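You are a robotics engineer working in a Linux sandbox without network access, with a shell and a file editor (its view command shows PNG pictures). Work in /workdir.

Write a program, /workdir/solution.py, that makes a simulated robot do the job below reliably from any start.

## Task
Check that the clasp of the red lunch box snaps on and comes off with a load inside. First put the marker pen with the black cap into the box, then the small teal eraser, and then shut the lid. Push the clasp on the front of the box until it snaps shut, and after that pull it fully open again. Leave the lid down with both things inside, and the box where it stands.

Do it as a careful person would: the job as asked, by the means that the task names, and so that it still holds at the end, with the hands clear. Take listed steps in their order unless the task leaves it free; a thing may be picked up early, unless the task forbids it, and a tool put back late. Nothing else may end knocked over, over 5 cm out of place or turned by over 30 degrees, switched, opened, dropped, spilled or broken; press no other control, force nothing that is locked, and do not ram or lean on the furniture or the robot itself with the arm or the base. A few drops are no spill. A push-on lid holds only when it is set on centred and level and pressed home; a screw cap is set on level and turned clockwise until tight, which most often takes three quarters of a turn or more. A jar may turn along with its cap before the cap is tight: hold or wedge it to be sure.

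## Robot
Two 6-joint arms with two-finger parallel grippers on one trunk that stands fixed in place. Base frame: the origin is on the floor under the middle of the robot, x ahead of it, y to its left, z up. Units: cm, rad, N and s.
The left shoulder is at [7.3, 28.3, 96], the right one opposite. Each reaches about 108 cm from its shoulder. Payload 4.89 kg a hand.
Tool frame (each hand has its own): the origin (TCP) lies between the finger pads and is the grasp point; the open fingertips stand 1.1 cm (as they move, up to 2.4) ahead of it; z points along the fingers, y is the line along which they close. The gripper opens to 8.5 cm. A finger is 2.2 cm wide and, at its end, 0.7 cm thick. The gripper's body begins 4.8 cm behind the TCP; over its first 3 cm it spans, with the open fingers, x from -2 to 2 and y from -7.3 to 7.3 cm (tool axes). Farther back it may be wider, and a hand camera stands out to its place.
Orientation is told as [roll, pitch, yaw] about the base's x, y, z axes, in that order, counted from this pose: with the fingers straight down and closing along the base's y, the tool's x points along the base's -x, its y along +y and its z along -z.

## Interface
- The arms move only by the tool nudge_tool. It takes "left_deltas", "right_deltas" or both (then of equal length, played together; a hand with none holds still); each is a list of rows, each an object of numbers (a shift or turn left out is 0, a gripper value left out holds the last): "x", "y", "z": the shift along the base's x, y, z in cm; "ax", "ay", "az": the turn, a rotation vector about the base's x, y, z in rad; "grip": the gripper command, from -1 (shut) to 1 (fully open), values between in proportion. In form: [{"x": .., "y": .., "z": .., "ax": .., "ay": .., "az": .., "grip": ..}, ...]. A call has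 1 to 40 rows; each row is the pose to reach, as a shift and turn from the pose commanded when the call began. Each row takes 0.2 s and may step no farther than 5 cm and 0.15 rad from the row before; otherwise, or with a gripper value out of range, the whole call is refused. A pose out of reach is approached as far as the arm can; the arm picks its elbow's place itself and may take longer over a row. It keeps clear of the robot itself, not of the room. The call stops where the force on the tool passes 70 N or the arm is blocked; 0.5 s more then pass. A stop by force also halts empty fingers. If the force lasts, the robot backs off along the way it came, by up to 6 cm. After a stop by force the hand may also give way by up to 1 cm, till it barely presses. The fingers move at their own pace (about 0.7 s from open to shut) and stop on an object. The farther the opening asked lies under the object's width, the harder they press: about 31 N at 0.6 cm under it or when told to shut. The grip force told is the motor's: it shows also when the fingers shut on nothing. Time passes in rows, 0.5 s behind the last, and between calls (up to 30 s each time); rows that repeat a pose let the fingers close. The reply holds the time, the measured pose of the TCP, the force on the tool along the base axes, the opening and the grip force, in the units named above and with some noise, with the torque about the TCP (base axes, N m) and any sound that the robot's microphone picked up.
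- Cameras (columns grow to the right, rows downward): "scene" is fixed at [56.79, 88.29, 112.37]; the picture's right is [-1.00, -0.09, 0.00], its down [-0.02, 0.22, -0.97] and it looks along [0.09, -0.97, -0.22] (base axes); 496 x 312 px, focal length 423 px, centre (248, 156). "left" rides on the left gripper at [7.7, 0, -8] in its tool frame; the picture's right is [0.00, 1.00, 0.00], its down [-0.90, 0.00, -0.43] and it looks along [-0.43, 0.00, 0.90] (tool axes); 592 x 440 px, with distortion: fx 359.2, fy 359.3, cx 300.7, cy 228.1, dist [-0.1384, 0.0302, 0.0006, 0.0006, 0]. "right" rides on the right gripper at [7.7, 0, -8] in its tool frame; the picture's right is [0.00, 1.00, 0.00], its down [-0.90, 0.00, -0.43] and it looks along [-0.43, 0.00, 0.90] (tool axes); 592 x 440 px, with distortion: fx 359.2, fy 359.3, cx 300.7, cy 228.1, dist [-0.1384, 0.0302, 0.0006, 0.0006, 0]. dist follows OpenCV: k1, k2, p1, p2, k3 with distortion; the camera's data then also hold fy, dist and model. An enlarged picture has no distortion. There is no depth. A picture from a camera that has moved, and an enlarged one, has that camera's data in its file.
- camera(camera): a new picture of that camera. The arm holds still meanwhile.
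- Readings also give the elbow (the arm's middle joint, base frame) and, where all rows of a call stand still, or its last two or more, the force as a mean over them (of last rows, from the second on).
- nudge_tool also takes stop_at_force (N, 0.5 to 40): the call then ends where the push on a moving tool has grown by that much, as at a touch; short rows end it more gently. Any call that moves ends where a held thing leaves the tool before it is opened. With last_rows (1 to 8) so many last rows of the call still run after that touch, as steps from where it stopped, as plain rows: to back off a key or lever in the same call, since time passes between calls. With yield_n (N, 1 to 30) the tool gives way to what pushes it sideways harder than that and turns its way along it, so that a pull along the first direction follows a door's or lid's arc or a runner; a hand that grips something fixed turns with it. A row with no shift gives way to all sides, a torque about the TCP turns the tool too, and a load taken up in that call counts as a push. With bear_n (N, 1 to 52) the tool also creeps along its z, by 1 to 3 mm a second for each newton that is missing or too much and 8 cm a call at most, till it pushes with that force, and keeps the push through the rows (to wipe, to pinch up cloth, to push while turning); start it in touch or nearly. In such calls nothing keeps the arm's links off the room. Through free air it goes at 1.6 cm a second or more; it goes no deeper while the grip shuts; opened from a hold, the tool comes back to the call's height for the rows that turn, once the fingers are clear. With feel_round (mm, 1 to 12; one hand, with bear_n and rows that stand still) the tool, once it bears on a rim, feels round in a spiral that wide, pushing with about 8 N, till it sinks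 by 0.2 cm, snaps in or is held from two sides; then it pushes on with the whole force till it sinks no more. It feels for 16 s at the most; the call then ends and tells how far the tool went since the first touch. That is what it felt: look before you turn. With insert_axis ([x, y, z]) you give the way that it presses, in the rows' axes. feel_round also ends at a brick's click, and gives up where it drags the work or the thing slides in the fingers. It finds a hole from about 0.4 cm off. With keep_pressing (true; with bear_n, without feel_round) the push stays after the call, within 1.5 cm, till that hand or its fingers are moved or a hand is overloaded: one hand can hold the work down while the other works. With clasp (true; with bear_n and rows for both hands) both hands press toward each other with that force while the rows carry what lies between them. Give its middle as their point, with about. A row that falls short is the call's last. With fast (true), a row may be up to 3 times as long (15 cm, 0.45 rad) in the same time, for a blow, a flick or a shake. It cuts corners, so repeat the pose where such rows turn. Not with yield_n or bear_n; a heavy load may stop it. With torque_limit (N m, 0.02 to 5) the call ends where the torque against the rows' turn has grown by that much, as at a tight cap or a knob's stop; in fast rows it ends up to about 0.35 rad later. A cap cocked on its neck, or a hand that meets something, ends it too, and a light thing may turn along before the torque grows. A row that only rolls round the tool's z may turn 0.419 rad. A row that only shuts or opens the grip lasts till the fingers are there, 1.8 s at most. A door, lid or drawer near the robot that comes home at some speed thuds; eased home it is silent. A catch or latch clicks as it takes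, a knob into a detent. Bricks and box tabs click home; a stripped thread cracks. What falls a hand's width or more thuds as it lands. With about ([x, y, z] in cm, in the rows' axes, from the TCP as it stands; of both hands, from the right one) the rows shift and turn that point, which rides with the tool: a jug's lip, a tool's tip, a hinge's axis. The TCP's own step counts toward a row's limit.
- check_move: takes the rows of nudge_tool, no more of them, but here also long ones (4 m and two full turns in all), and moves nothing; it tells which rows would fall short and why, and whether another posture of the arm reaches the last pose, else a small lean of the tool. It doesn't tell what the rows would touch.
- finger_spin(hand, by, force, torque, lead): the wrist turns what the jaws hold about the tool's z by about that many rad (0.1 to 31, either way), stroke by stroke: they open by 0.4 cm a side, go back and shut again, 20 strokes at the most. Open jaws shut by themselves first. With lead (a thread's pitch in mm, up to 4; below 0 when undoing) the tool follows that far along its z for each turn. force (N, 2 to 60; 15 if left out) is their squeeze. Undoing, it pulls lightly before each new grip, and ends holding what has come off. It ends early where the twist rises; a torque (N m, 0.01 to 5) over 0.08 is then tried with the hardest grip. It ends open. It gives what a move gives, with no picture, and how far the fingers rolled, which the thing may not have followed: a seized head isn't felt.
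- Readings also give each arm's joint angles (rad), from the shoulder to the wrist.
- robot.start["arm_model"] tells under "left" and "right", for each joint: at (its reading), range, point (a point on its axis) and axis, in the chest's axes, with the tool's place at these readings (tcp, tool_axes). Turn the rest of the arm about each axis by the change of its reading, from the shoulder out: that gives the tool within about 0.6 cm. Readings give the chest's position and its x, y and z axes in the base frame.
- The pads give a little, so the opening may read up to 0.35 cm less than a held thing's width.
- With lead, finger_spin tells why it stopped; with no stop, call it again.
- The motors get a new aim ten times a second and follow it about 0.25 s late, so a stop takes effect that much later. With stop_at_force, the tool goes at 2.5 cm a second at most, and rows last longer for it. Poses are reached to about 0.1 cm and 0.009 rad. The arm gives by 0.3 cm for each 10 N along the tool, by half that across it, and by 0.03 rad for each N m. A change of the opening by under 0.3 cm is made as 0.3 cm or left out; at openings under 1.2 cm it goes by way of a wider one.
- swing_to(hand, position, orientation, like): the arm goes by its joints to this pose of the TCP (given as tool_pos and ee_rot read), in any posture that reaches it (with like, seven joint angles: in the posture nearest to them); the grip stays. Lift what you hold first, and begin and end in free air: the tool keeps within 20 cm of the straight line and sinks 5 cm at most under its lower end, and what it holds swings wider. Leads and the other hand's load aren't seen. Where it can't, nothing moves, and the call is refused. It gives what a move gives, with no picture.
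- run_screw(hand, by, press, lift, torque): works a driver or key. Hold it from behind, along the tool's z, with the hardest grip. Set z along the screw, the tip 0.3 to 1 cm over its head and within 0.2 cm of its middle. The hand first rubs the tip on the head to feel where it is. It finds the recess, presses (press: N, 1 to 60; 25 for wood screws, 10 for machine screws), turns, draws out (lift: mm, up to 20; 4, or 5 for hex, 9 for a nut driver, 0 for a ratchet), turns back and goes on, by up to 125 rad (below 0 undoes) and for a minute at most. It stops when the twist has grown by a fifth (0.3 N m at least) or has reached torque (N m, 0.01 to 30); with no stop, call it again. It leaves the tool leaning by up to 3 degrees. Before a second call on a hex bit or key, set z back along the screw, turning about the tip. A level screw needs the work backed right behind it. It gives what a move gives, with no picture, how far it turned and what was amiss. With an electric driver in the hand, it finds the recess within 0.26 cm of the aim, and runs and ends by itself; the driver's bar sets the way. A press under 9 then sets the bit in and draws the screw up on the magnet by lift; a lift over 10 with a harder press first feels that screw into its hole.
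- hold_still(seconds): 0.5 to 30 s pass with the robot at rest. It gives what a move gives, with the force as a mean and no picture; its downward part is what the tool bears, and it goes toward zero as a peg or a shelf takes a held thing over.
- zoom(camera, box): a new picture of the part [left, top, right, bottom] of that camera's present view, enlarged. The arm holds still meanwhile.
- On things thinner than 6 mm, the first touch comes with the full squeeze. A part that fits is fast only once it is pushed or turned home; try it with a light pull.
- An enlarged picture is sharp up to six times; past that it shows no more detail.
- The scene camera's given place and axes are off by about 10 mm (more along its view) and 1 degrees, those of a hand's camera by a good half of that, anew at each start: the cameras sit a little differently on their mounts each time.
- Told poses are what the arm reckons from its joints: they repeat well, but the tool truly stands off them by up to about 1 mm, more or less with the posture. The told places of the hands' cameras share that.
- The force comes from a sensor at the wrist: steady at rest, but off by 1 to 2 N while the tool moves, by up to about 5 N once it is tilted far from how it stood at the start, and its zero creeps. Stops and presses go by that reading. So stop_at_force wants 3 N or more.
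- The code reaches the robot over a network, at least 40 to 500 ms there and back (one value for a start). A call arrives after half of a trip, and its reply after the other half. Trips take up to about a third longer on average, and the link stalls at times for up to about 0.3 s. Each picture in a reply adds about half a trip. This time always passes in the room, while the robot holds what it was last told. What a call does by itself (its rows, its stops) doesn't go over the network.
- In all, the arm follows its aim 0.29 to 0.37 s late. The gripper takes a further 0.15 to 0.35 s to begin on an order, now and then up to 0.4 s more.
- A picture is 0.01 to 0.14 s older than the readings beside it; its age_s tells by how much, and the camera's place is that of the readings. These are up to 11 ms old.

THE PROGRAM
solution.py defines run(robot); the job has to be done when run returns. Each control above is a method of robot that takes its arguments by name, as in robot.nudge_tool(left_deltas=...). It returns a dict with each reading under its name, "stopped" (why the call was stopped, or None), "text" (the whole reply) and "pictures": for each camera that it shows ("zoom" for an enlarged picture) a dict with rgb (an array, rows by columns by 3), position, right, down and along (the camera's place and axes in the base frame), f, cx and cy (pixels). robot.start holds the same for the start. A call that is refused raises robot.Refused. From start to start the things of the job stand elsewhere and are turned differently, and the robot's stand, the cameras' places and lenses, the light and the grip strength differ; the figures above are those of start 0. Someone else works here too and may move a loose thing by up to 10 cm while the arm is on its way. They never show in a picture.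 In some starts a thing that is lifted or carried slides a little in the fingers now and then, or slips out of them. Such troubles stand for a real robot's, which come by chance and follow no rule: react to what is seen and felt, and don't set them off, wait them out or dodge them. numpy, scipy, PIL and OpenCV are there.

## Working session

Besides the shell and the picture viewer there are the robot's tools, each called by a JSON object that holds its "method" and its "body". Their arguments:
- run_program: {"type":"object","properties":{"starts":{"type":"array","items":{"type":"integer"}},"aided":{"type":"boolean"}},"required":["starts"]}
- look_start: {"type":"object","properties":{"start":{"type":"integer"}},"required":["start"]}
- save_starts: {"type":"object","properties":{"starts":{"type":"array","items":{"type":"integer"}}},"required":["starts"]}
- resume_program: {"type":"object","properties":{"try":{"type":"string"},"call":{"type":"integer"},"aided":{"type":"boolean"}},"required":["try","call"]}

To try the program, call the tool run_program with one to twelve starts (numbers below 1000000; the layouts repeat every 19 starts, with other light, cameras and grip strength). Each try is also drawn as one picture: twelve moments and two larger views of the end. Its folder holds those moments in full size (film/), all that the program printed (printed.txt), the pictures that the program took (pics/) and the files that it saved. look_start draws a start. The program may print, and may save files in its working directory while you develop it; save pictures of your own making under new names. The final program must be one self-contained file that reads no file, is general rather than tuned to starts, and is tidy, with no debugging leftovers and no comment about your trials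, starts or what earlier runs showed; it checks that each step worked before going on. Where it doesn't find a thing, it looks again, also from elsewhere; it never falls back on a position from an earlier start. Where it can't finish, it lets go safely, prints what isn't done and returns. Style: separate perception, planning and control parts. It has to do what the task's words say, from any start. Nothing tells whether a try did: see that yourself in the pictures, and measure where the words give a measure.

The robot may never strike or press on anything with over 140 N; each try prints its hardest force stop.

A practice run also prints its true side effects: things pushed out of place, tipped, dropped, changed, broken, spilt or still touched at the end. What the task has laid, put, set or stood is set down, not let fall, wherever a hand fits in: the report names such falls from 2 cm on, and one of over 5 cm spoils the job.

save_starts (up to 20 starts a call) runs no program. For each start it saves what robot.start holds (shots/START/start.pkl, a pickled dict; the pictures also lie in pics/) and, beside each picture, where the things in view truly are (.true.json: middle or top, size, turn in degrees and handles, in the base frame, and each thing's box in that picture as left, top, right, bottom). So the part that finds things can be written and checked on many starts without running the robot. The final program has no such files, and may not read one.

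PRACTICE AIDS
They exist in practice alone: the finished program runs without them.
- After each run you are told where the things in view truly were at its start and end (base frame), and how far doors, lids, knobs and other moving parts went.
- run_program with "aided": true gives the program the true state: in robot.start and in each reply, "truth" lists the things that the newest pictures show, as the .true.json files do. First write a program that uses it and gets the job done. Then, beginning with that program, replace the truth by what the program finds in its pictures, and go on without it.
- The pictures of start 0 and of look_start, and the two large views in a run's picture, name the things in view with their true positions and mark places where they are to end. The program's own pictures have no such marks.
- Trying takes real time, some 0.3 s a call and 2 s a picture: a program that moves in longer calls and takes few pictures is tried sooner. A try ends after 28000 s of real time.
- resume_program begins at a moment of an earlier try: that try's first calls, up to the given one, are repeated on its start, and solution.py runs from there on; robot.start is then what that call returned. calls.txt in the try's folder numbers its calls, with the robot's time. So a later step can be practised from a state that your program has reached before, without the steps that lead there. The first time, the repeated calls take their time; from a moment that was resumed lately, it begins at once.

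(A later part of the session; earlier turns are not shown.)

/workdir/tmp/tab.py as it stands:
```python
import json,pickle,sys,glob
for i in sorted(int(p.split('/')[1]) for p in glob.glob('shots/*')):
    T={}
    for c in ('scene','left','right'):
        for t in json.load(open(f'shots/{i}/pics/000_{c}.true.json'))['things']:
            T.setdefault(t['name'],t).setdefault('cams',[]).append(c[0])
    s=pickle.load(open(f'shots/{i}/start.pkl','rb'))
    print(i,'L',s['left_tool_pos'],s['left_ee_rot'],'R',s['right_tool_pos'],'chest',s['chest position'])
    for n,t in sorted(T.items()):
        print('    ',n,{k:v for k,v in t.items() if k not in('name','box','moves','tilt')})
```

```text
     box [64.6, 12.0, 78.1] -77.0 0 lid 105.0 clasp 70.1 []
r err [-0.03 -0.05  0.01] at [ -9.94 -24.47  27.37] F [-1.4, -0.5, -0.3] M [0.08, -0.16, 0.05] w 8.5 t 24.6
     box [64.6, 12.0, 78.1] -77.0 0 lid 105.0 clasp 70.1 []
r err [0.05 0.02 0.02] at [  3.   -23.96  30.42] F [-0.5, 0.1, 0.3] M [-0.01, -0.08, -0.01] w 8.5 t 27.8
     box [64.6, 12.0, 78.1] -77.0 0 lid 105.0 clasp 70.1 []
r err [-0.05  0.   -0.01] at [ -1.44 -33.6   22.89] F [0.1, 0.4, 0.2] M [-0.04, 0.02, 0.0] w 4.44 t 31.7
     box [64.6, 12.0, 78.1] -77.0 0 lid 105.0 clasp 70.1 []
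r err [0. 0. 0.] at [  1.53 -34.27  11.9 ] F [-0.5, 0.0, 0.8] M [0.0, -0.06, 0.01] w 4.44 t 33.3
     box [64.6, 12.0, 78.1] -77.0 0 lid 105.0 clasp 70.1 []
r err [-0.01  0.03  0.01] at [ -1.4  -33.58  22.91] F [-0.2, -0.1, 0.0] M [0.03, -0.02, -0.01] w 4.44 t 35.0
     box [64.6, 12.0, 78.1] -77.0 0 lid 105.0 clasp 70.1 []
r err [-0.01 -0.03 -0.04] at [-14.53 -37.76  22.56] F [0.4, 0.2, 0.2] M [-0.02, 0.06, -0.01] w 4.44 t 36.6
     box [64.6, 12.0, 78.1] -77.0 0 lid 105.0 clasp 70.1 []
r err [-0.03  0.    0.04] at [-11.62 -38.39  11.64] F [-0.4, -0.3, 0.4] M [0.05, -0.08, 0.01] w 4.44 t 38.2
     box [64.6, 12.0, 78.1] -77.0 0 lid 105.0 clasp 70.1 []
r err [-0.03 -0.01 -0.08] at [-14.55 -37.74  22.52] F [-0.4, 0.1, -0.6] M [0.0, -0.05, 0.0] w 4.44 t 39.9
     box [64.6, 12.0, 78.1] -77.0 0 lid 105.0 clasp 70.1 []

start 18: the program ran to its end; ended at 39 s after 20 calls; force stops 0; side effects: none; picture: runs/008_start18/film.png
truly, at the start (base frame, cm): marker pen middle [76.6, -16.7, 76.9], turned 176.0 degrees; lunch box middle [66.9, 23.8, 78.1], turned -94.0 degrees; eraser middle [82.2, 11.6, 76.6], turned 61.0 degrees; lunch box lid middle [78.1, 23.1, 87.0], turned to 105.0 degrees (shut 0.0, open 105.0); lunch box clasp middle [58.2, 24.4, 78.8], turned to 70.1 degrees (shut 0.0, open 80.0)
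truly, at the end (base frame, cm): marker pen middle [76.6, -16.7, 76.9], turned 176.0 degrees; lunch box middle [66.9, 23.8, 78.1], turned -94.0 degrees; eraser middle [82.2, 11.6, 76.6], turned 61.0 degrees; lunch box lid middle [78.1, 23.1, 87.0], turned to 105.0 degrees (shut 0.0, open 105.0); lunch box clasp middle [58.2, 24.4, 78.8], turned to 70.1 degrees (shut 0.0, open 80.0); charging plug middle [80.8, -38.7, 76.4], turned -154.0 degrees; mobile phone middle [101.1, -37.8, 76.5], turned -93.0 degrees; near end wall middle [103.5, 3.4, 77.6], turned to 38.0 degrees (shut 90.0, open 0.0)
truly, parts that move: lunch box lid turns from 0 (shut) to 105 (open) degrees: 105 at the start, 105 to 105 on the way, 105 at the end; lunch box clasp turns from 0 (shut) to 80 (open) degrees: 70.1 at the start, 70.1 to 70.1 on the way, 70.1 at the end; near lid corner tab turns from 90 (shut) to 0 (open) degrees: 41.9 at the start, 41.9 to 41.9 on the way, 41.9 at the end; near lid side flap turns from 90 (shut) to 0 (open) degrees: 31.9 at the start, 31.9 to 31.9 on the way, 31.9 at the end; near front hook tab turns from 90 (shut) to 0 (open) degrees: 36 at the start, 20 to 36 on the way, 20 at the end; near lid corner tab turns from 90 (shut) to 0 (open) degrees: 0 at the start, 0 to 0 on the way, 0 at the end; tuck flap turns from 90 (shut) to 0 (open) degrees: 0 at the start, 0 to 0 on the way, 0 at the end; near back hook tab turns from 90 (shut) to 0 (open) degrees: 62 at the start, 62 to 62 on the way, 62 at the end
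r err [-0.04  0.01 -0.03] at [-23.07 -65.29  35.97] F [-0.3, 0.1, -0.2] M [-0.02, -0.03, 0.0] w 8.51 t 2.8
     box [66.9, 23.8, 78.1] -94.0 0 lid 105.0 clasp 70.1 []
l err [-0.02 -0.    0.02] at [ 5.71  1.81 30.42] F [0.2, 0.4, -0.4] M [-0.06, 0.04, 0.0] w 8.51 t 6.0
     box [66.9, 23.8, 78.1] -94.0 0 lid 105.0 clasp 70.1 []
l err [-0.02  0.03  0.06] at [-6.51 -2.16 27.42] F [-1.0, 1.1, -0.6] M [-0.13, -0.17, -0.05] w 8.51 t 9.7
     box [66.9, 23.8, 78.1] -94.0 0 lid 105.0 clasp 70.1 []
l err [-0.03 -0.03 -0.02] at [ 6.09 -4.73 30.38] F [-0.5, 0.1, 0.1] M [-0.02, -0.05, -0.01] w 8.51 t 13.5
     box [66.9, 23.8, 78.1] -94.0 0 lid 105.0 clasp 70.1 []
l err [-0.01  0.02 -0.03] at [-4.01  0.02 27.97] F [0.5, 0.4, 0.3] M [-0.04, 0.07, -0.01] w 8.51 t 17.3
     box [66.9, 23.8, 78.1] -94.0 0 lid 105.0 clasp 70.1 []
l err [ 0.01 -0.05 -0.05] at [-28.11  19.5   35.95] F [0.6, 0.4, 0.3] M [-0.04, 0.1, 0.0] w 8.51 t 20.6
     box [66.9, 23.8, 78.1] -94.0 0 lid 105.0 clasp 70.1 []
r err [-0.01  0.03 -0.06] at [  8.27 -40.61  30.34] F [-0.9, -0.4, -0.5] M [0.05, -0.13, 0.0] w 8.51 t 24.1
     box [66.9, 23.8, 78.1] -94.0 0 lid 105.0 clasp 70.1 []
r err [-0.01 -0.04  0.  ] at [ -4.34 -38.17  27.36] F [-0.5, -1.2, -0.2] M [0.17, -0.09, 0.05] w 8.51 t 27.9
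     box [66.9, 23.8, 78.1] -94.0 0 lid 105.0 clasp 70.1 []
r err [-0.09  0.03  0.  ] at [  7.8 -34.1  30.4] F [-0.8, -0.2, -0.9] M [0.02, -0.11, 0.0] w 8.51 t 31.6
     box [66.9, 23.8, 78.1] -94.0 0 lid 105.0 clasp 70.1 []
r err [0.02 0.01 0.02] at [  9.13 -40.01  22.92] F [-0.6, -0.1, 0.1] M [0.02, -0.08, 0.01] w 4.42 t 35.0
     box [66.9, 23.8, 78.1] -94.0 0 lid 105.0 clasp 70.1 []
r err [-0.03 -0.02  0.  ] at [ 12.08 -39.87  11.9 ] F [-0.5, 0.1, 0.3] M [-0.01, -0.07, 0.01] w 4.42 t 36.7
     box [66.9, 23.8, 78.1] -94.0 0 lid 105.0 clasp 70.1 []
r err [ 0.   -0.01  0.02] at [  9.11 -40.04  22.92] F [-0.5, -0.2, -0.3] M [0.03, -0.07, -0.02] w 4.42 t 38.9
     box [66.9, 23.8, 78.1] -94.0 0 lid 105.0 clasp 70.1 []
```

```bash
cd /workdir && ls && ls runs tmp && cat tmp/base.py && cat solution.py | tail -80
```

```text
pics
runs
shots
solution.py
start0
tmp
runs:
002_start0
003_start4
004_start4
005_start4
006_start2
006_start3
006_start4
007_start4
008_start0
008_start1
008_start14
008_start16
008_start17
008_start18
008_start2
008_start3
008_start5
008_start6
008_start8
008_start9

tmp:
a.png
base.py
m_left.png
m_right.png
m_scene.png
mont.py
tab.py
import numpy as np, pickle, time
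np.set_printoptions(suppress=True,linewidth=200)
from scipy.spatial.transform import Rotation as Rot
from PIL import Image
R0=np.diag([-1.,1.,-1.])
def rot(v): return Rot.from_rotvec(v).as_matrix()
def Rz(a): return rot([0,0,a])
def Ry(a): return rot([0,a,0])
def Rx(a): return rot([a,0,0])
D=np.radians
def G(w): return float(np.clip(w/8.5*2-1,-1,1))
class Bot:
    def __init__(s,robot):
        s.r=robot; s.last=robot.start; s.cmd={h:s.pose(h) for h in('left','right')}
    def pose(s,h):
        return np.array(s.last[h+'_tool_pos'],float), Rot.from_euler('xyz',s.last[h+'_ee_rot']).as_matrix()@R0
    def rows(s,h,way,grip=None,step=4.0,astep=0.13,hold=0):
        p0,Rc=s.cmd[h]; pa,Ra=p0,Rc; out=[]
        for p,R in way:
            d=np.array(p)-pa; w=Rot.from_matrix(R@Ra.T).as_rotvec()
            n=max(1,int(np.ceil(max(np.linalg.norm(d)/step,np.linalg.norm(w)/astep))))
            for i in range(1,n+1):
                t=i/n
                r=dict(zip(('x','y','z','ax','ay','az'),map(float,np.r_[pa+d*t-p0,Rot.from_matrix(rot(w*t)@Ra@Rc.T).as_rotvec()])))
                if grip is not None: r['grip']=G(grip)
                out.append(r)
            pa,Ra=np.array(p),R
        return out+[out[-1]]*hold
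    def path(s,h,way,grip=None,step=4.0,astep=0.13,hold=0,**k):
        rows=s.rows(h,way,grip,step,astep,hold)
        s.last=s.r.nudge_tool(**{h+'_deltas':rows},**k)
        p,R=way[-1]
        s.cmd[h]=(np.array(p,float),R)
        if s.last['stopped'] or 'bear_n' in k or 'yield_n' in k: s.cmd[h]=s.pose(h)
        L=s.last
        print(h[0],'err',np.round(s.pose(h)[0]-p,2),'at',np.round(s.loc(s.pose(h)[0]),2),'F',L[h+'_wrist_force'],'M',L[h+'_moment'],'w',L[h+'_grip_width'],'t',L['time_s'])
        st(L)
        return s.last
    def loc(s,p): return s.B.T@(p-s.c)
    def go(s,h,p,R,**k): return s.path(h,[(p,R)],**k)
    def grip(s,h,w): return s.go(h,*s.cmd[h],grip=w)
    def shot(s,h,name,box=None):
        r=s.r.camera(camera=h) if box is None else s.r.zoom(camera=h,box=box)
        p=r['pictures'][h if box is None else 'zoom']
        p=dict(p)
        Image.fromarray(np.asarray(p['rgb'])).save(name+'.png')
        p['truth']=r.get('truth'); p['read']={k:v for k,v in r.items() if k not in('pictures','truth')}
        pickle.dump(p,open(name+'.pkl','wb'))
        s.last=r
        return p
    def frame(s):
        T=truth(s.last)
        s.c=np.array(T['lunch box']['centre']); s.c[2]=76
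        ax=np.array(T['lunch box lid']['axis']); s.B=Rz(np.arctan2(-ax[0],ax[1]))
        return (lambda u,v,z: s.c+s.B@np.array([u,v,z])), s.B
def truth(r):
    return {t['name']:t for t in r.get('truth',[])}
def proj(p,X):
    d=np.asarray(X)-p['position']; x=d@p['right']/(d@p['along']); y=d@p['down']/(d@p['along'])
    if 'dist' in p and p['dist'] is not None:
        k=p['dist']; r2=x*x+y*y; s=1+k[0]*r2+k[1]*r2*r2
        x,y=x*s+2*k[2]*x*y+k[3]*(r2+2*x*x), y*s+k[2]*(r2+2*y*y)+2*k[3]*x*y
    return np.array([p['cx']+p['f']*x,p['cy']+p.get('fy',p['f'])*y])
def zbox(p,X,w):
    q=proj(p,X); H,W=p['rgb'].shape[:2]; h=w*0.75
    x=np.clip(q[0]-w/2,0,W-w); y=np.clip(q[1]-h/2,0,H-h)
    return [int(x),int(y),int(x+w),int(y+h)]
def st(r):
    T=truth(r); s=''
    if 'lunch box' in T: s+=f"box {T['lunch box']['centre']} {T['lunch box']['yaw']} {T['lunch box']['tilt']}"
    for n in ('lunch box lid','lunch box clasp'):
        if n in T: s+=f" {n[10:]} {T[n]['now']}"
    ex=[l[:150] for l in r['text'].split('\n') if not l.startswith(('left_','right_','time_s','chest','left joints','right joints'))]
    print('    ',s,ex)
    return T
def tip(w): return np.interp(w,[0,2,4,6,8.5],[2.4,2.35,2.15,1.8,1.1])
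def lid_ease(b,at,B):
    def pose(a,w=6.0,e=1.3,back=0):
        t=D(np.clip(90-a,0,50)); a=D(a)
        P=at(7.1-14*np.cos(a),0,4.4+14*np.sin(a))
        R=B@Ry(-t)@Rz(-np.pi/2)@R0
        y=B@np.array([np.cos(t),0,np.sin(t)]); z=R[:,2]
        e=np.interp(np.degrees(a),[10,50,90],[1.2,2.0,2.8])
        return P+y*w/2+z*(e-tip(w)-back),R
    p,R=pose(100)
    b.go('left',p+[0,0,8],R,grip=6)
    b.go('left',p,R,step=2)
    b.path('left',[pose(a) for a in (95,90,80,70,60,50,40,30,20,14,9)],step=1.2)
    p,R=pose(9)
    b.go('left',p+B@[-2,0,0.3],R,step=0.3)
    b.go('left',p+B@[-6,0,10],R)
        s.cmd[h]=(np.array(p,float),R)
        if s.last['stopped'] or 'bear_n' in k or 'yield_n' in k: s.cmd[h]=s.pose(h)
        L=s.last
        print(h[0],'err',np.round(s.pose(h)[0]-p,2),'at',np.round(s.loc(s.pose(h)[0]),2),'F',L[h+'_wrist_force'],'M',L[h+'_moment'],'w',L[h+'_grip_width'],'t',L['time_s'])
        st(L)
        return s.last
    def loc(s,p): return s.B.T@(p-s.c)
    def go(s,h,p,R,**k): return s.path(h,[(p,R)],**k)
    def grip(s,h,w): return s.go(h,*s.cmd[h],grip=w)
    def shot(s,h,name,box=None):
        r=s.r.camera(camera=h) if box is None else s.r.zoom(camera=h,box=box)
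        p=r['pictures'][h if box is None else 'zoom']
        p=dict(p)
        Image.fromarray(np.asarray(p['rgb'])).save(name+'.png')
        p['truth']=r.get('truth'); p['read']={k:v for k,v in r.items() if k not in('pictures','truth')}
        pickle.dump(p,open(name+'.pkl','wb'))
        s.last=r
        return p
    def frame(s):
        T=truth(s.last)
        s.c=np.array(T['lunch box']['centre']); s.c[2]=76
        ax=np.array(T['lunch box lid']['axis']); s.B=Rz(np.arctan2(-ax[0],ax[1]))
        return (lambda u,v,z: s.c+s.B@np.array([u,v,z])), s.B
def truth(r):
    return {t['name']:t for t in r.get('truth',[])}
def proj(p,X):
    d=np.asarray(X)-p['position']; x=d@p['right']/(d@p['along']); y=d@p['down']/(d@p['along'])
    if 'dist' in p and p['dist'] is not None:
        k=p['dist']; r2=x*x+y*y; s=1+k[0]*r2+k[1]*r2*r2
        x,y=x*s+2*k[2]*x*y+k[3]*(r2+2*x*x), y*s+k[2]*(r2+2*y*y)+2*k[3]*x*y
    return np.array([p['cx']+p['f']*x,p['cy']+p.get('fy',p['f'])*y])
def zbox(p,X,w):
    q=proj(p,X); H,W=p['rgb'].shape[:2]; h=w*0.75
    x=np.clip(q[0]-w/2,0,W-w); y=np.clip(q[1]-h/2,0,H-h)
    return [int(x),int(y),int(x+w),int(y+h)]
def st(r):
    T=truth(r); s=''
    if 'lunch box' in T: s+=f"box {T['lunch box']['centre']} {T['lunch box']['yaw']} {T['lunch box']['tilt']}"
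    for n in ('lunch box lid','lunch box clasp'):
        if n in T: s+=f" {n[10:]} {T[n]['now']}"
    ex=[l[:150] for l in r['text'].split('\n') if not l.startswith(('left_','right_','time_s','chest','left joints','right joints'))]
    print('    ',s,ex)
    return T
def tip(w): return np.interp(w,[0,2,4,6,8.5],[2.4,2.35,2.15,1.8,1.1])
def lid_ease(b,at,B):
    def pose(a,w=6.0,e=1.3,back=0):
        t=D(np.clip(90-a,0,50)); a=D(a)
        P=at(7.1-14*np.cos(a),0,4.4+14*np.sin(a))
        R=B@Ry(-t)@Rz(-np.pi/2)@R0
        y=B@np.array([np.cos(t),0,np.sin(t)]); z=R[:,2]
        e=np.interp(np.degrees(a),[10,50,90],[1.2,2.0,2.8])
        return P+y*w/2+z*(e-tip(w)-back),R
    p,R=pose(100)
    b.go('left',p+[0,0,8],R,grip=6)
    b.go('left',p,R,step=2)
    b.path('left',[pose(a) for a in (95,90,80,70,60,50,40,30,20,14,9)],step=1.2)
    p,R=pose(9)
    b.go('left',p+B@[-2,0,0.3],R,step=0.3)
    b.go('left',p+B@[-6,0,10],R)
def view(aim,yaw,pitch,dist):
    R=Rz(yaw)@Ry(-pitch)@R0
    d=np.array([-0.28,0,0.96])
    return np.array(aim)-R@(np.array([7.7,0,-8])+d*dist),R
def run(robot):
    b=Bot(robot); at,B=b.frame(); T=truth(robot.start)
    pickle.dump(robot.start,open('start.pkl','wb'))
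    b.go('right',np.array([40,-40,112]),R0)
    for h,aim,s in (('left',[74,22,76],1),('right',[74,-14,76],-1)):
        for k,(yaw,pitch) in enumerate(((-1.2,0),(0,0.35),(1.2,0))):
            b.go(h,*view(aim,yaw*s,pitch,40),hold=1)
            b.shot(h,f'c_{h}{k}')
        if h=='left':
            b.go(h,at(-4,0,28),B@R0,hold=1); b.shot(h,'box')
            b.go(h,np.array([40,45,112]),R0)
    for n in ('marker pen','eraser'):
        c=np.array(T[n]['centre']); y=(D(T[n]['yaw'])+np.pi/2)%np.pi-np.pi/2
        if n=='eraser' and c[1]>-3: continue
        b.go('right',c+[-3,0,22],Rz(y)@R0,grip=4.4)
        b.go('right',c+[0,0,11],Rz(y)@R0,hold=1); b.shot('right',n[:3])
        b.go('right',c+[-3,0,22],Rz(y)@R0)
```

```bash
cd /workdir && python tmp/tab.py | head -80; ls runs/008_start0 runs/008_start0/pics; cat shots/0/pics/000_scene.true.json
```

```text
0 L [61.49, 33.83, 111.56] [0.0, 0.0, 0.0] R [46.49, -9.58, 118.39] chest [-0.0, 0.0, 95.99]
     eraser {'centre': [68.1, -13.6, 76.6], 'size': [6.2, 2.2, 1.2], 'yaw': 170.0, 'foot_top_z': [76.0, 77.2], 'cams': ['s', 'l', 'r']}
     lunch box {'centre': [76.1, 21.5, 78.1], 'size': [21.0, 13.8, 4.3], 'yaw': -100.0, 'foot_top_z': [76.0, 80.3], 'cams': ['s', 'l', 'r']}
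     lunch box clasp {'centre': [67.5, 23.1, 78.8], 'handles': [[66.0, 23.4, 78.7]], 'axis': [-0.18, -0.98, 0.0], 'pivot': [69.1, 22.8, 78.8], 'now': 70.1, 'shut_open': [0.0, 80.0], 'cams': ['s', 'l', 'r']}
     lunch box lid {'centre': [87.1, 19.5, 87.0], 'handles': [[87.3, 19.4, 94.1]], 'axis': [0.18, 0.98, 0.0], 'pivot': [83.1, 20.2, 80.4], 'now': 105.0, 'shut_open': [0.0, 105.0], 'cams': ['s', 'l', 'r']}
     marker pen {'centre': [83.6, -9.1, 76.9], 'size': [13.5, 2.0, 1.8], 'yaw': 56.0, 'foot_top_z': [76.0, 77.8], 'cams': ['s', 'l', 'r']}
1 L [49.37, 26.53, 107.95] [0.0, 0.0, 0.0] R [53.72, -15.86, 111.4] chest [0.01, 0.01, 96.0]
     eraser {'centre': [69.0, -23.0, 76.6], 'size': [6.2, 2.2, 1.2], 'yaw': 64.0, 'foot_top_z': [76.0, 77.2], 'cams': ['s', 'l', 'r']}
     lunch box {'centre': [73.3, 21.6, 78.1], 'size': [21.0, 13.8, 4.3], 'yaw': -99.0, 'foot_top_z': [76.0, 80.3], 'cams': ['s', 'l', 'r']}
     lunch box clasp {'centre': [64.7, 22.9, 78.8], 'handles': [[63.1, 23.2, 78.7]], 'axis': [-0.15, -0.99, 0.0], 'pivot': [66.3, 22.7, 78.8], 'now': 70.1, 'shut_open': [0.0, 80.0], 'cams': ['s', 'l', 'r']}
     lunch box lid {'centre': [84.4, 19.9, 87.0], 'handles': [[84.6, 19.8, 94.1]], 'axis': [0.15, 0.99, 0.0], 'pivot': [80.3, 20.5, 80.4], 'now': 105.0, 'shut_open': [0.0, 105.0], 'cams': ['s', 'l', 'r']}
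     marker pen {'centre': [82.9, -7.2, 76.9], 'size': [13.5, 2.0, 1.8], 'yaw': -109.0, 'foot_top_z': [76.0, 77.8], 'cams': ['s', 'l', 'r']}
2 L [46.32, 38.61, 114.62] [0.0, 0.0, 0.0] R [46.65, -8.48, 116.15] chest [0.01, -0.0, 95.99]
     eraser {'centre': [68.2, -9.2, 76.6], 'size': [6.2, 2.2, 1.2], 'yaw': -24.0, 'foot_top_z': [76.0, 77.2], 'cams': ['s', 'l', 'r']}
     lunch box {'centre': [75.9, 33.1, 78.1], 'size': [21.0, 13.8, 4.3], 'yaw': -86.0, 'foot_top_z': [76.0, 80.3], 'cams': ['s', 'l', 'r']}
     lunch box clasp {'centre': [67.2, 32.4, 78.8], 'handles': [[65.6, 32.3, 78.7]], 'axis': [0.08, -1.0, 0.0], 'pivot': [68.8, 32.5, 78.8], 'now': 70.1, 'shut_open': [0.0, 80.0], 'cams': ['s', 'l', 'r']}
     lunch box lid {'centre': [87.0, 34.0, 87.0], 'handles': [[87.2, 34.0, 94.1]], 'axis': [-0.08, 1.0, 0.0], 'pivot': [83.0, 33.7, 80.4], 'now': 105.0, 'shut_open': [0.0, 105.0], 'cams': ['s', 'l', 'r']}
     marker pen {'centre': [79.9, -10.8, 76.9], 'size': [13.5, 2.0, 1.8], 'yaw': 158.0, 'foot_top_z': [76.0, 77.8], 'cams': ['s', 'l', 'r']}
3 L [60.77, 32.06, 108.61] [0.0, 0.0, 0.0] R [51.64, -21.78, 118.04] chest [0.01, 0.0, 96.0]
     eraser {'centre': [65.7, -30.3, 76.6], 'size': [6.2, 2.2, 1.2], 'yaw': -78.0, 'foot_top_z': [76.0, 77.2], 'cams': ['s', 'l', 'r']}
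     lunch box {'centre': [80.1, 7.7, 78.2], 'size': [21.0, 13.8, 4.3], 'yaw': -94.0, 'foot_top_z': [76.0, 80.3], 'cams': ['s', 'l', 'r']}
     lunch box clasp {'centre': [71.4, 8.3, 78.8], 'handles': [[69.8, 8.4, 78.7]], 'axis': [-0.07, -1.0, 0.0], 'pivot': [73.0, 8.2, 78.8], 'now': 70.1, 'shut_open': [0.0, 80.0], 'cams': ['s', 'l', 'r']}
     lunch box lid {'centre': [91.3, 6.9, 87.0], 'handles': [[91.5, 6.9, 94.1]], 'axis': [0.07, 1.0, 0.0], 'pivot': [87.2, 7.2, 80.4], 'now': 105.0, 'shut_open': [0.0, 105.0], 'cams': ['s', 'l', 'r']}
     marker pen {'centre': [85.1, -20.0, 76.9], 'size': [13.5, 2.0, 1.8], 'yaw': 124.0, 'foot_top_z': [76.0, 77.8], 'cams': ['s', 'l', 'r']}
4 L [51.66, 33.28, 109.69] [0.0, 0.0, 0.0] R [54.7, -12.28, 113.43] chest [-0.01, 0.01, 95.99]
     eraser {'centre': [66.6, -26.2, 76.6], 'size': [6.2, 2.2, 1.2], 'yaw': 91.0, 'foot_top_z': [76.0, 77.2], 'cams': ['s', 'l', 'r']}
     lunch box {'centre': [70.0, 15.0, 78.1], 'size': [21.0, 13.8, 4.3], 'yaw': -90.0, 'foot_top_z': [76.0, 80.3], 'cams': ['s', 'l', 'r']}
     lunch box clasp {'centre': [61.3, 15.0, 78.8], 'handles': [[59.7, 15.0, 78.7]], 'axis': [0.0, -1.0, 0.0], 'pivot': [62.9, 15.0, 78.8], 'now': 70.1, 'shut_open': [0.0, 80.0], 'cams': ['s', 'l', 'r']}
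     lunch box lid {'centre': [81.2, 15.0, 87.0], 'handles': [[81.4, 15.0, 94.1]], 'axis': [0.0, 1.0, 0.0], 'pivot': [77.1, 15.0, 80.4], 'now': 105.0, 'shut_open': [0.0, 105.0], 'cams': ['s', 'l', 'r']}
     marker pen {'centre': [78.4, -22.1, 76.9], 'size': [13.5, 2.0, 1.8], 'yaw': 8.0, 'foot_top_z': [76.0, 77.8], 'cams': ['s', 'l', 'r']}
5 L [51.83, 31.89, 112.72] [0.0, 0.0, 0.0] R [54.97, -10.92, 111.73] chest [-0.01, 0.01, 95.99]
     eraser {'centre': [75.8, -24.0, 76.6], 'size': [6.2, 2.2, 1.2], 'yaw': 33.0, 'foot_top_z': [76.0, 77.2], 'cams': ['s', 'l', 'r']}
     lunch box {'centre': [68.1, 23.1, 78.1], 'size': [21.0, 13.8, 4.3], 'yaw': -85.0, 'foot_top_z': [76.0, 80.3], 'cams': ['s', 'l', 'r']}
     lunch box clasp {'centre': [59.4, 22.3, 78.8], 'handles': [[57.9, 22.1, 78.7]], 'axis': [0.1, -1.0, 0.0], 'pivot': [61.0, 22.4, 78.8], 'now': 70.1, 'shut_open': [0.0, 80.0], 'cams': ['s', 'l', 'r']}
     lunch box lid {'centre': [79.2, 24.2, 87.0], 'handles': [[79.4, 24.2, 94.1]], 'axis': [-0.1, 1.0, 0.0], 'pivot': [75.2, 23.8, 80.4], 'now': 105.0, 'shut_open': [0.0, 105.0], 'cams': ['s', 'l', 'r']}
     marker pen {'centre': [71.8, -12.9, 76.9], 'size': [13.5, 2.0, 1.8], 'yaw': -162.0, 'foot_top_z': [76.0, 77.8], 'cams': ['s', 'l', 'r']}
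6 L [52.53, 33.97, 114.22] [0.0, 0.0, 0.0] R [52.8, -18.84, 115.08] chest [0.02, -0.0, 96.0]
     eraser {'centre': [66.0, -6.5, 76.6], 'size': [6.2, 2.2, 1.2], 'yaw': -108.0, 'foot_top_z': [76.0, 77.2], 'cams': ['s', 'l', 'r']}
     lunch box {'centre': [70.0, 15.0, 78.1], 'size': [21.0, 13.8, 4.3], 'yaw': -90.0, 'foot_top_z': [76.0, 80.3], 'cams': ['s', 'l', 'r']}
     lunch box clasp {'centre': [61.3, 15.0, 78.8], 'handles': [[59.7, 15.0, 78.7]], 'axis': [0.0, -1.0, 0.0], 'pivot': [62.9, 15.0, 78.8], 'now': 70.1, 'shut_open': [0.0, 80.0], 'cams': ['s', 'l', 'r']}
     lunch box lid {'centre': [81.2, 15.0, 87.0], 'handles': [[81.4, 15.0, 94.1]], 'axis': [0.0, 1.0, 0.0], 'pivot': [77.1, 15.0, 80.4], 'now': 105.0, 'shut_open': [0.0, 105.0], 'cams': ['s', 'l', 'r']}
     marker pen {'centre': [71.5, -18.2, 76.9], 'size': [13.5, 2.0, 1.8], 'yaw': -18.0, 'foot_top_z': [76.0, 77.8], 'cams': ['s', 'l', 'r']}
7 L [52.42, 38.03, 107.65] [0.001, 0.0, -0.002] R [53.81, -15.81, 117.81] chest [-0.0, 0.0, 96.0]
     eraser {'centre': [70.2, -9.6, 76.6], 'size': [6.2, 2.2, 1.2], 'yaw': -169.0, 'foot_top_z': [76.0, 77.2], 'cams': ['s', 'l', 'r']}
     lunch box {'centre': [77.9, 17.2, 78.1], 'size': [21.0, 13.8, 4.3], 'yaw': -96.0, 'foot_top_z': [76.0, 80.3], 'cams': ['s', 'l', 'r']}
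     lunch box clasp {'centre': [69.2, 18.1, 78.8], 'handles': [[67.7, 18.2, 78.7]], 'axis': [-0.1, -0.99, 0.0], 'pivot': [70.8, 17.9, 78.8], 'now': 70.1, 'shut_open': [0.0, 80.0], 'cams': ['s', 'l', 'r']}
     lunch box lid {'centre': [89.0, 16.0, 87.0], 'handles': [[89.2, 16.0, 94.1]], 'axis': [0.1, 0.99, 0.0], 'pivot': [85.0, 16.5, 80.4], 'now': 105.0, 'shut_open': [0.0, 105.0], 'cams': ['s', 'l', 'r']}
     marker pen {'centre': [85.3, -13.6, 76.9], 'size': [13.5, 2.0, 1.8], 'yaw': -82.0, 'foot_top_z': [76.0, 77.8], 'cams': ['s', 'l', 'r']}
8 L [55.76, 55.78, 111.38] [0.0, 0.0, 0.0] R [47.38, -2.04, 110.91] chest [0.01, -0.02, 96.01]
     eraser {'centre': [89.7, 4.2, 76.6], 'size': [6.2, 2.2, 1.2], 'yaw': 73.0, 'foot_top_z': [76.0, 77.2], 'cams': ['s', 'l', 'r']}
     lunch box {'centre': [73.1, 30.7, 78.1], 'size': [21.0, 13.8, 4.3], 'yaw': -84.0, 'foot_top_z': [76.0, 80.3], 'cams': ['s', 'l', 'r']}
     lunch box clasp {'centre': [64.5, 29.7, 78.8], 'handles': [[62.9, 29.5, 78.7]], 'axis': [0.11, -0.99, 0.0], 'pivot': [66.0, 29.9, 78.8], 'now': 70.1, 'shut_open': [0.0, 80.0], 'cams': ['s', 'l', 'r']}
     lunch box lid {'centre': [84.2, 31.9, 87.0], 'handles': [[84.4, 32.0, 94.1]], 'axis': [-0.11, 0.99, 0.0], 'pivot': [80.2, 31.5, 80.4], 'now': 105.0, 'shut_open': [0.0, 105.0], 'cams': ['s', 'l', 'r']}
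     marker pen {'centre': [76.6, -16.6, 76.9], 'size': [13.5, 2.0, 1.8], 'yaw': 167.0, 'foot_top_z': [76.0, 77.8], 'cams': ['s', 'l', 'r']}
9 L [59.0, 47.48, 114.62] [-0.001, 0.002, 0.0] R [47.21, -4.35, 116.99] chest [-0.0, -0.0, 96.02]
     eraser {'centre': [82.6, 4.7, 76.6], 'size': [6.2, 2.2, 1.2], 'yaw': 98.0, 'foot_top_z': [76.0, 77.2], 'cams': ['s', 'l', 'r']}
     lunch box {'centre': [66.4, 29.6, 78.1], 'size': [21.0, 13.8, 4.3], 'yaw': -81.0, 'foot_top_z': [76.0, 80.3], 'cams': ['s', 'l', 'r']}
     lunch box clasp {'centre': [57.8, 28.2, 78.8], 'handles': [[56.2, 28.0, 78.7]], 'axis': [0.15, -0.99, 0.0], 'pivot': [59.4, 28.5, 78.8], 'now': 70.1, 'shut_open': [0.0, 80.0], 'cams': ['s', 'l', 'r']}
     lunch box lid {'centre': [77.5, 31.3, 87.0], 'handles': [[77.7, 31.3, 94.1]], 'axis': [-0.15, 0.99, 0.0], 'pivot': [73.4, 30.7, 80.4], 'now': 105.0, 'shut_open': [0.0, 105.0], 'cams': ['s', 'l', 'r']}
     marker pen {'centre': [73.0, -13.0, 76.9], 'size': [13.5, 2.0, 1.8], 'yaw': -69.0, 'foot_top_z': [76.0, 77.8], 'cams': ['s', 'l', 'r']}
10 L [61.18, 46.0, 109.65] [0.0, 0.0, 0.0] R [54.55, -12.83, 114.2] chest [0.0, 0.01, 95.99]
     eraser {'centre': [64.7, -12.9, 76.6], 'size': [6.2, 2.2, 1.2], 'yaw': -65.0, 'foot_top_z': [76.0, 77.2], 'cams': ['s', 'l', 'r']}
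     lunch box {'centre': [74.0, 28.4, 78.1], 'size': [21.0, 13.8, 4.3], 'yaw': -82.0, 'foot_top_z': [76.0, 80.3], 'cams': ['s', 'l', 'r']}
     lunch box clasp {'centre': [65.4, 27.2, 78.8], 'handles': [[63.8, 27.0, 78.7]], 'axis': [0.14, -0.99, 0.0], 'pivot': [66.9, 27.4, 78.8], 'now': 70.1, 'shut_open': [0.0, 80.0], 'cams': ['s', 'l', 'r']}
     lunch box lid {'centre': [85.1, 29.9, 87.0], 'handles': [[85.3, 29.9, 94.1]], 'axis': [-0.14, 0.99, 0.0], 'pivot': [81.0, 29.4, 80.4], 'now': 105.0, 'shut_open': [0.0, 105.0], 'cams': ['s', 'l', 'r']}
     marker pen {'centre': [80.0, -11.9, 76.9], 'size': [13.5, 2.0, 1.8], 'yaw': 89.0, 'foot_top_z': [76.0, 77.8], 'cams': ['s', 'l', 'r']}
11 L [48.78, 35.23, 110.71] [0.001, 0.0, 0.0] R [54.65, -12.43, 107.68] chest [-0.01, 0.0, 96.01]
     eraser {'centre': [61.8, -12.3, 76.6], 'size': [6.2, 2.2, 1.2], 'yaw': 70.0, 'foot_top_z': [76.0, 77.2], 'cams': ['s', 'l', 'r']}
     lunch box {'centre': [70.0, 20.0, 78.1], 'size': [21.0, 13.8, 4.3], 'yaw': -90.0, 'foot_top_z': [76.0, 80.3], 'cams': ['s', 'l', 'r']}
     lunch box clasp {'centre': [61.3, 20.0, 78.8], 'handles': [[59.7, 20.0, 78.7]], 'axis': [0.0, -1.0, 0.0], 'pivot': [62.9, 20.0, 78.8], 'now': 70.1, 'shut_open': [0.0, 80.0], 'cams': ['s', 'l', 'r']}
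     lunch box lid {'centre': [81.2, 20.0, 87.0], 'handles': [[81.4, 20.0, 94.1]], 'axis': [0.0, 1.0, 0.0], 'pivot': [77.1, 20.0, 80.4], 'now': 105.0, 'shut_open': [0.0, 105.0], 'cams': ['s', 'l', 'r']}
     marker pen {'centre': [76.6, -16.5, 76.9], 'size': [13.5, 2.0, 1.8], 'yaw': 84.0, 'foot_top_z': [76.0, 77.8], 'cams': ['s', 'l', 'r']}
12 L [63.23, 37.69, 114.51] [0.0, 0.0, 0.0] R [47.01, -6.35, 111.78] chest [0.01, -0.02, 95.99]
     eraser {'centre': [87.5, -0.2, 76.6], 'size': [6.2, 2.2, 1.2], 'yaw': 137.0, 'foot_top_z': [76.0, 77.2], 'cams': ['s', 'l', 'r']}
     lunch box {'centre': [77.8, 22.2, 78.1], 'size': [21.0, 13.8, 4.3], 'yaw': -91.0, 'foot_top_z': [76.0, 80.3], 'cams': ['s', 'l', 'r']}
     lunch box clasp {'centre': [69.1, 22.3, 78.8], 'handles': [[67.5, 22.3, 78.7]], 'axis': [-0.01, -1.0, 0.0], 'pivot': [70.7, 22.3, 78.8], 'now': 70.1, 'shut_open': [0.0, 80.0], 'cams': ['s', 'l', 'r']}
     lunch box lid {'centre': [89.0, 22.1, 87.0], 'handles': [[89.2, 22.1, 94.1]], 'axis': [0.01, 1.0, 0.0], 'pivot': [84.9, 22.1, 80.4], 'now': 105.0, 'shut_open': [0.0, 105.0], 'cams': ['s', 'l', 'r']}
     marker pen {'centre': [79.4, -11.1, 76.9], 'size': [13.5, 2.0, 1.8], 'yaw': -40.0, 'foot_top_z': [76.0, 77.8], 'cams': ['s', 'l', 'r']}
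13 L [54.98, 25.92, 110.12] [-0.002, 0.001, -0.002] R [54.06, -14.85, 111.41] chest [0.01, 0.0, 95.99]
     eraser {'centre': [78.0, -24.7, 76.6], 'size': [6.2, 2.2, 1.2], 'yaw': 89.0, 'foot_top_z': [76.0, 77.2], 'cams': ['s', 'l', 'r']}
runs/008_start0:
box.pkl
box.png
c_left0.pkl
c_left0.png
c_left1.pkl
c_left1.png
c_left2.pkl
c_left2.png
c_right0.pkl
c_right0.png
c_right1.pkl
c_right1.png
c_right2.pkl
c_right2.png
calls.txt
era.pkl
era.png
film
film.png
mar.pkl
mar.png
pics
printed.txt
solution.py
start.pkl

runs/008_start0/pics:
000_left.json
000_left.png
000_right.json
000_right.png
000_scene.json
000_scene.png
004_left.json
004_left.png
006_left.json
006_left.png
009_left.json
009_left.png
011_left.json
011_left.png
015_right.json
015_right.png
018_right.json
018_right.png
020_right.json
020_right.png
024_right.json
024_right.png
029_right.json
029_right.png
{"time_s": 0.0, "things": [{"name": "marker pen", "centre": [83.6, -9.1, 76.9], "size": [13.5, 2.0, 1.8], "yaw": 56.0, "tilt": 0, "foot_top_z": [76.0, 77.8], "box": [165, 201, 205, 220]}, {"name": "lunch box", "centre": [76.1, 21.5, 78.1], "size": [21.0, 13.8, 4.3], "yaw": -100.0, "tilt": 0, "foot_top_z": [76.0, 80.3], "box": [115, 229, 232, 310]}, {"name": "eraser", "centre": [68.1, -13.6, 76.6], "size": [6.2, 2.2, 1.2], "yaw": 170.0, "tilt": 0, "foot_top_z": [76.0, 77.2], "box": [234, 204, 259, 213]}, {"name": "lunch box lid", "centre": [87.1, 19.5, 87.0], "handles": [[87.3, 19.4, 94.1]], "moves": "turns", "axis": [0.18, 0.98, 0.0], "pivot": [83.1, 20.2, 80.4], "now": 105.0, "shut_open": [0.0, 105.0], "box": [74, 162, 166, 269]}, {"name": "lunch box clasp", "centre": [67.5, 23.1, 78.8], "handles": [[66.0, 23.4, 78.7]], "moves": "turns", "axis": [-0.18, -0.98, 0.0], "pivot": [69.1, 22.8, 78.8], "now": 70.1, "shut_open":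 [0.0, 80.0], "box": [213, 258, 239, 277]}]}Exception ignored on flushing sys.stdout:
BrokenPipeError: [Errno 32] Broken pipe
```

```bash
cd /workdir && cat tmp/mont.py; python tmp/mont.py tmp/a.png 3 0.8 runs/008_start0/c_left{0,1,2}.png runs/008_start0/c_right{0,1,2}.png runs/008_start0/{box,mar,era}.png; python - <<'E'
import pickle,json,glob
for s in range(19):
    T={t['name']:t for t in json.load(open(f'shots/{s}/pics/000_scene.true.json'))['things']}
    f=lambda n:(T[n]['centre'][:2],T[n]['yaw']) if n in T else None
    print(s,f('lunch box'),f('marker pen'),f('eraser'))
s=pickle.load(open('shots/0/start.pkl','rb'))
print(s.keys()); print(json.dumps(s['arm_model'])[:2500])
E
```

```text
import sys
from PIL import Image, ImageDraw
def mont(files,out,cols=3,scale=1.0,labels=None):
    ims=[Image.open(f).convert('RGB') if isinstance(f,str) else Image.fromarray(f) for f in files]
    w=max(i.width for i in ims);h=max(i.height for i in ims)
    w2,h2=int(w*scale),int(h*scale)
    rows=(len(ims)+cols-1)//cols
    M=Image.new('RGB',(w2*cols,h2*rows))
    for k,i in enumerate(ims):
        i=i.resize((int(i.width*scale),int(i.height*scale)),Image.LANCZOS)
        if labels: ImageDraw.Draw(i).text((3,3),str(labels[k]),fill=(255,255,0))
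        M.paste(i,((k%cols)*w2,(k//cols)*h2))
    M.save(out)
if __name__=='__main__':
    mont(sys.argv[4:],sys.argv[1],int(sys.argv[2]),float(sys.argv[3]),labels=[a[-28:] for a in sys.argv[4:]])
0 ([76.1, 21.5], -100.0) ([83.6, -9.1], 56.0) ([68.1, -13.6], 170.0)
1 ([73.3, 21.6], -99.0) ([82.9, -7.2], -109.0) ([69.0, -23.0], 64.0)
2 ([75.9, 33.1], -86.0) ([79.9, -10.8], 158.0) ([68.2, -9.2], -24.0)
3 ([80.1, 7.7], -94.0) ([85.1, -20.0], 124.0) ([65.7, -30.3], -78.0)
4 ([70.0, 15.0], -90.0) ([78.4, -22.1], 8.0) ([66.6, -26.2], 91.0)
5 ([68.1, 23.1], -85.0) ([71.8, -12.9], -162.0) ([75.8, -24.0], 33.0)
6 ([70.0, 15.0], -90.0) ([71.5, -18.2], -18.0) ([66.0, -6.5], -108.0)
7 ([77.9, 17.2], -96.0) ([85.3, -13.6], -82.0) ([70.2, -9.6], -169.0)
8 ([73.1, 30.7], -84.0) ([76.6, -16.6], 167.0) ([89.7, 4.2], 73.0)
9 ([66.4, 29.6], -81.0) ([73.0, -13.0], -69.0) ([82.6, 4.7], 98.0)
10 ([74.0, 28.4], -82.0) ([80.0, -11.9], 89.0) ([64.7, -12.9], -65.0)
11 ([70.0, 20.0], -90.0) ([76.6, -16.5], 84.0) ([61.8, -12.3], 70.0)
12 ([77.8, 22.2], -91.0) ([79.4, -11.1], -40.0) ([87.5, -0.2], 137.0)
13 ([76.0, 14.5], -90.0) ([83.0, -20.0], -90.0) ([78.0, -24.7], 89.0)
14 ([71.7, 20.4], -101.0) ([78.0, -15.0], -90.0) ([72.6, -22.1], -57.0)
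15 ([69.6, 17.7], -88.0) ([74.9, -8.0], -178.0) ([87.0, -4.0], 67.0)
16 ([74.8, 25.1], -101.0) ([83.9, -14.1], 88.0) ([70.4, -14.3], -167.0)
17 ([64.6, 12.0], -77.0) ([73.6, -21.1], -150.0) ([61.7, -28.0], -132.0)
18 ([66.9, 23.8], -94.0) ([76.6, -16.7], 176.0) ([82.2, 11.6], 61.0)
dict_keys(['stopped', 'text', 'time_s', 'left_tool_pos', 'left_ee_rot', 'left_wrist_force', 'left_moment', 'left_grip_width', 'left_grasp_force', 'left_joint angles', 'left_elbow', 'right_tool_pos', 'right_ee_rot', 'right_wrist_force', 'right_moment', 'right_grip_width', 'right_grasp_force', 'right_joint angles', 'right_elbow', 'chest position', 'chest axes', 'pictures', 'arm_model'])
{"left": {"at": [-0.09512, 0.12619, 0.0, 1.50587, 1.63206, 1.57062, -0.09512], "range": [[-2.96706, 2.96706], [-1.65806, 1.95477], [0.0, 0.0], [0.03491, 2.86234], [-1.15192, 4.76475], [-2.96706, 2.96706], [-3.05433, 3.05433]], "point": [[6.0, 42.0, 0.0], [7.31, 28.26, 0.0], [7.31, 28.26, 0.0], [11.39, 41.81, 42.16], [50.34, 45.52, 39.76], [51.55, 32.88, 39.76], [61.5, 33.83, 29.76]], "axis": [[0.0, 0.0, -1.0], [-0.0949, 0.9955, 0.0], [0.0, 0.0, 0.0], [-0.0949, 0.9955, 0.0], [0.0949, -0.9955, 0.0], [0.9955, 0.0949, 0.0], [0.0, 0.0002, 1.0]], "slides": [false, false, false, false, false, false, false], "tcp": [61.5, 33.83, 15.56], "tool_axes": [[-1.0, 0.0001, 0.0], [0.0001, 1.0, -0.0002], [0.0, -0.0002, -1.0]]}, "right": {"at": [0.41347, 0.02618, 0.0, 1.43937, 1.46608, 1.57027, 0.41417], "range": [[-2.96706, 2.96706], [-1.65806, 1.95477], [0.0, 0.0], [0.03491, 2.86234], [-1.15192, 4.76475], [-2.96706, 2.96706], [-3.05433, 3.05433]], "point": [[6.0, -42.0, 0.0], [0.46, -29.36, 0.0], [0.46, -29.36, 0.0], [6.74, -40.91, 42.49], [42.44, -25.25, 46.6], [37.34, -13.62, 46.6], [46.5, -9.59, 36.61]], "axis": [[0.0, 0.0, 1.0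], [-0.4018, 0.9157, 0.0], [0.0, 0.0, 0.0], [-0.4018, 0.9157, 0.0], [0.4018, -0.9157, 0.0], [-0.9157, -0.4018, -0.0005], [0.0002, 0.0006, -1.0]], "slides": [false, false, false, false, false, false, false], "tcp": [46.5, -9.58, 22.4], "tool_axes": [[-1.0, 0.0007, -0.0002], [0.0007, 1.0, 0.0006], [0.0002, 0.0006, -1.0]]}}
```

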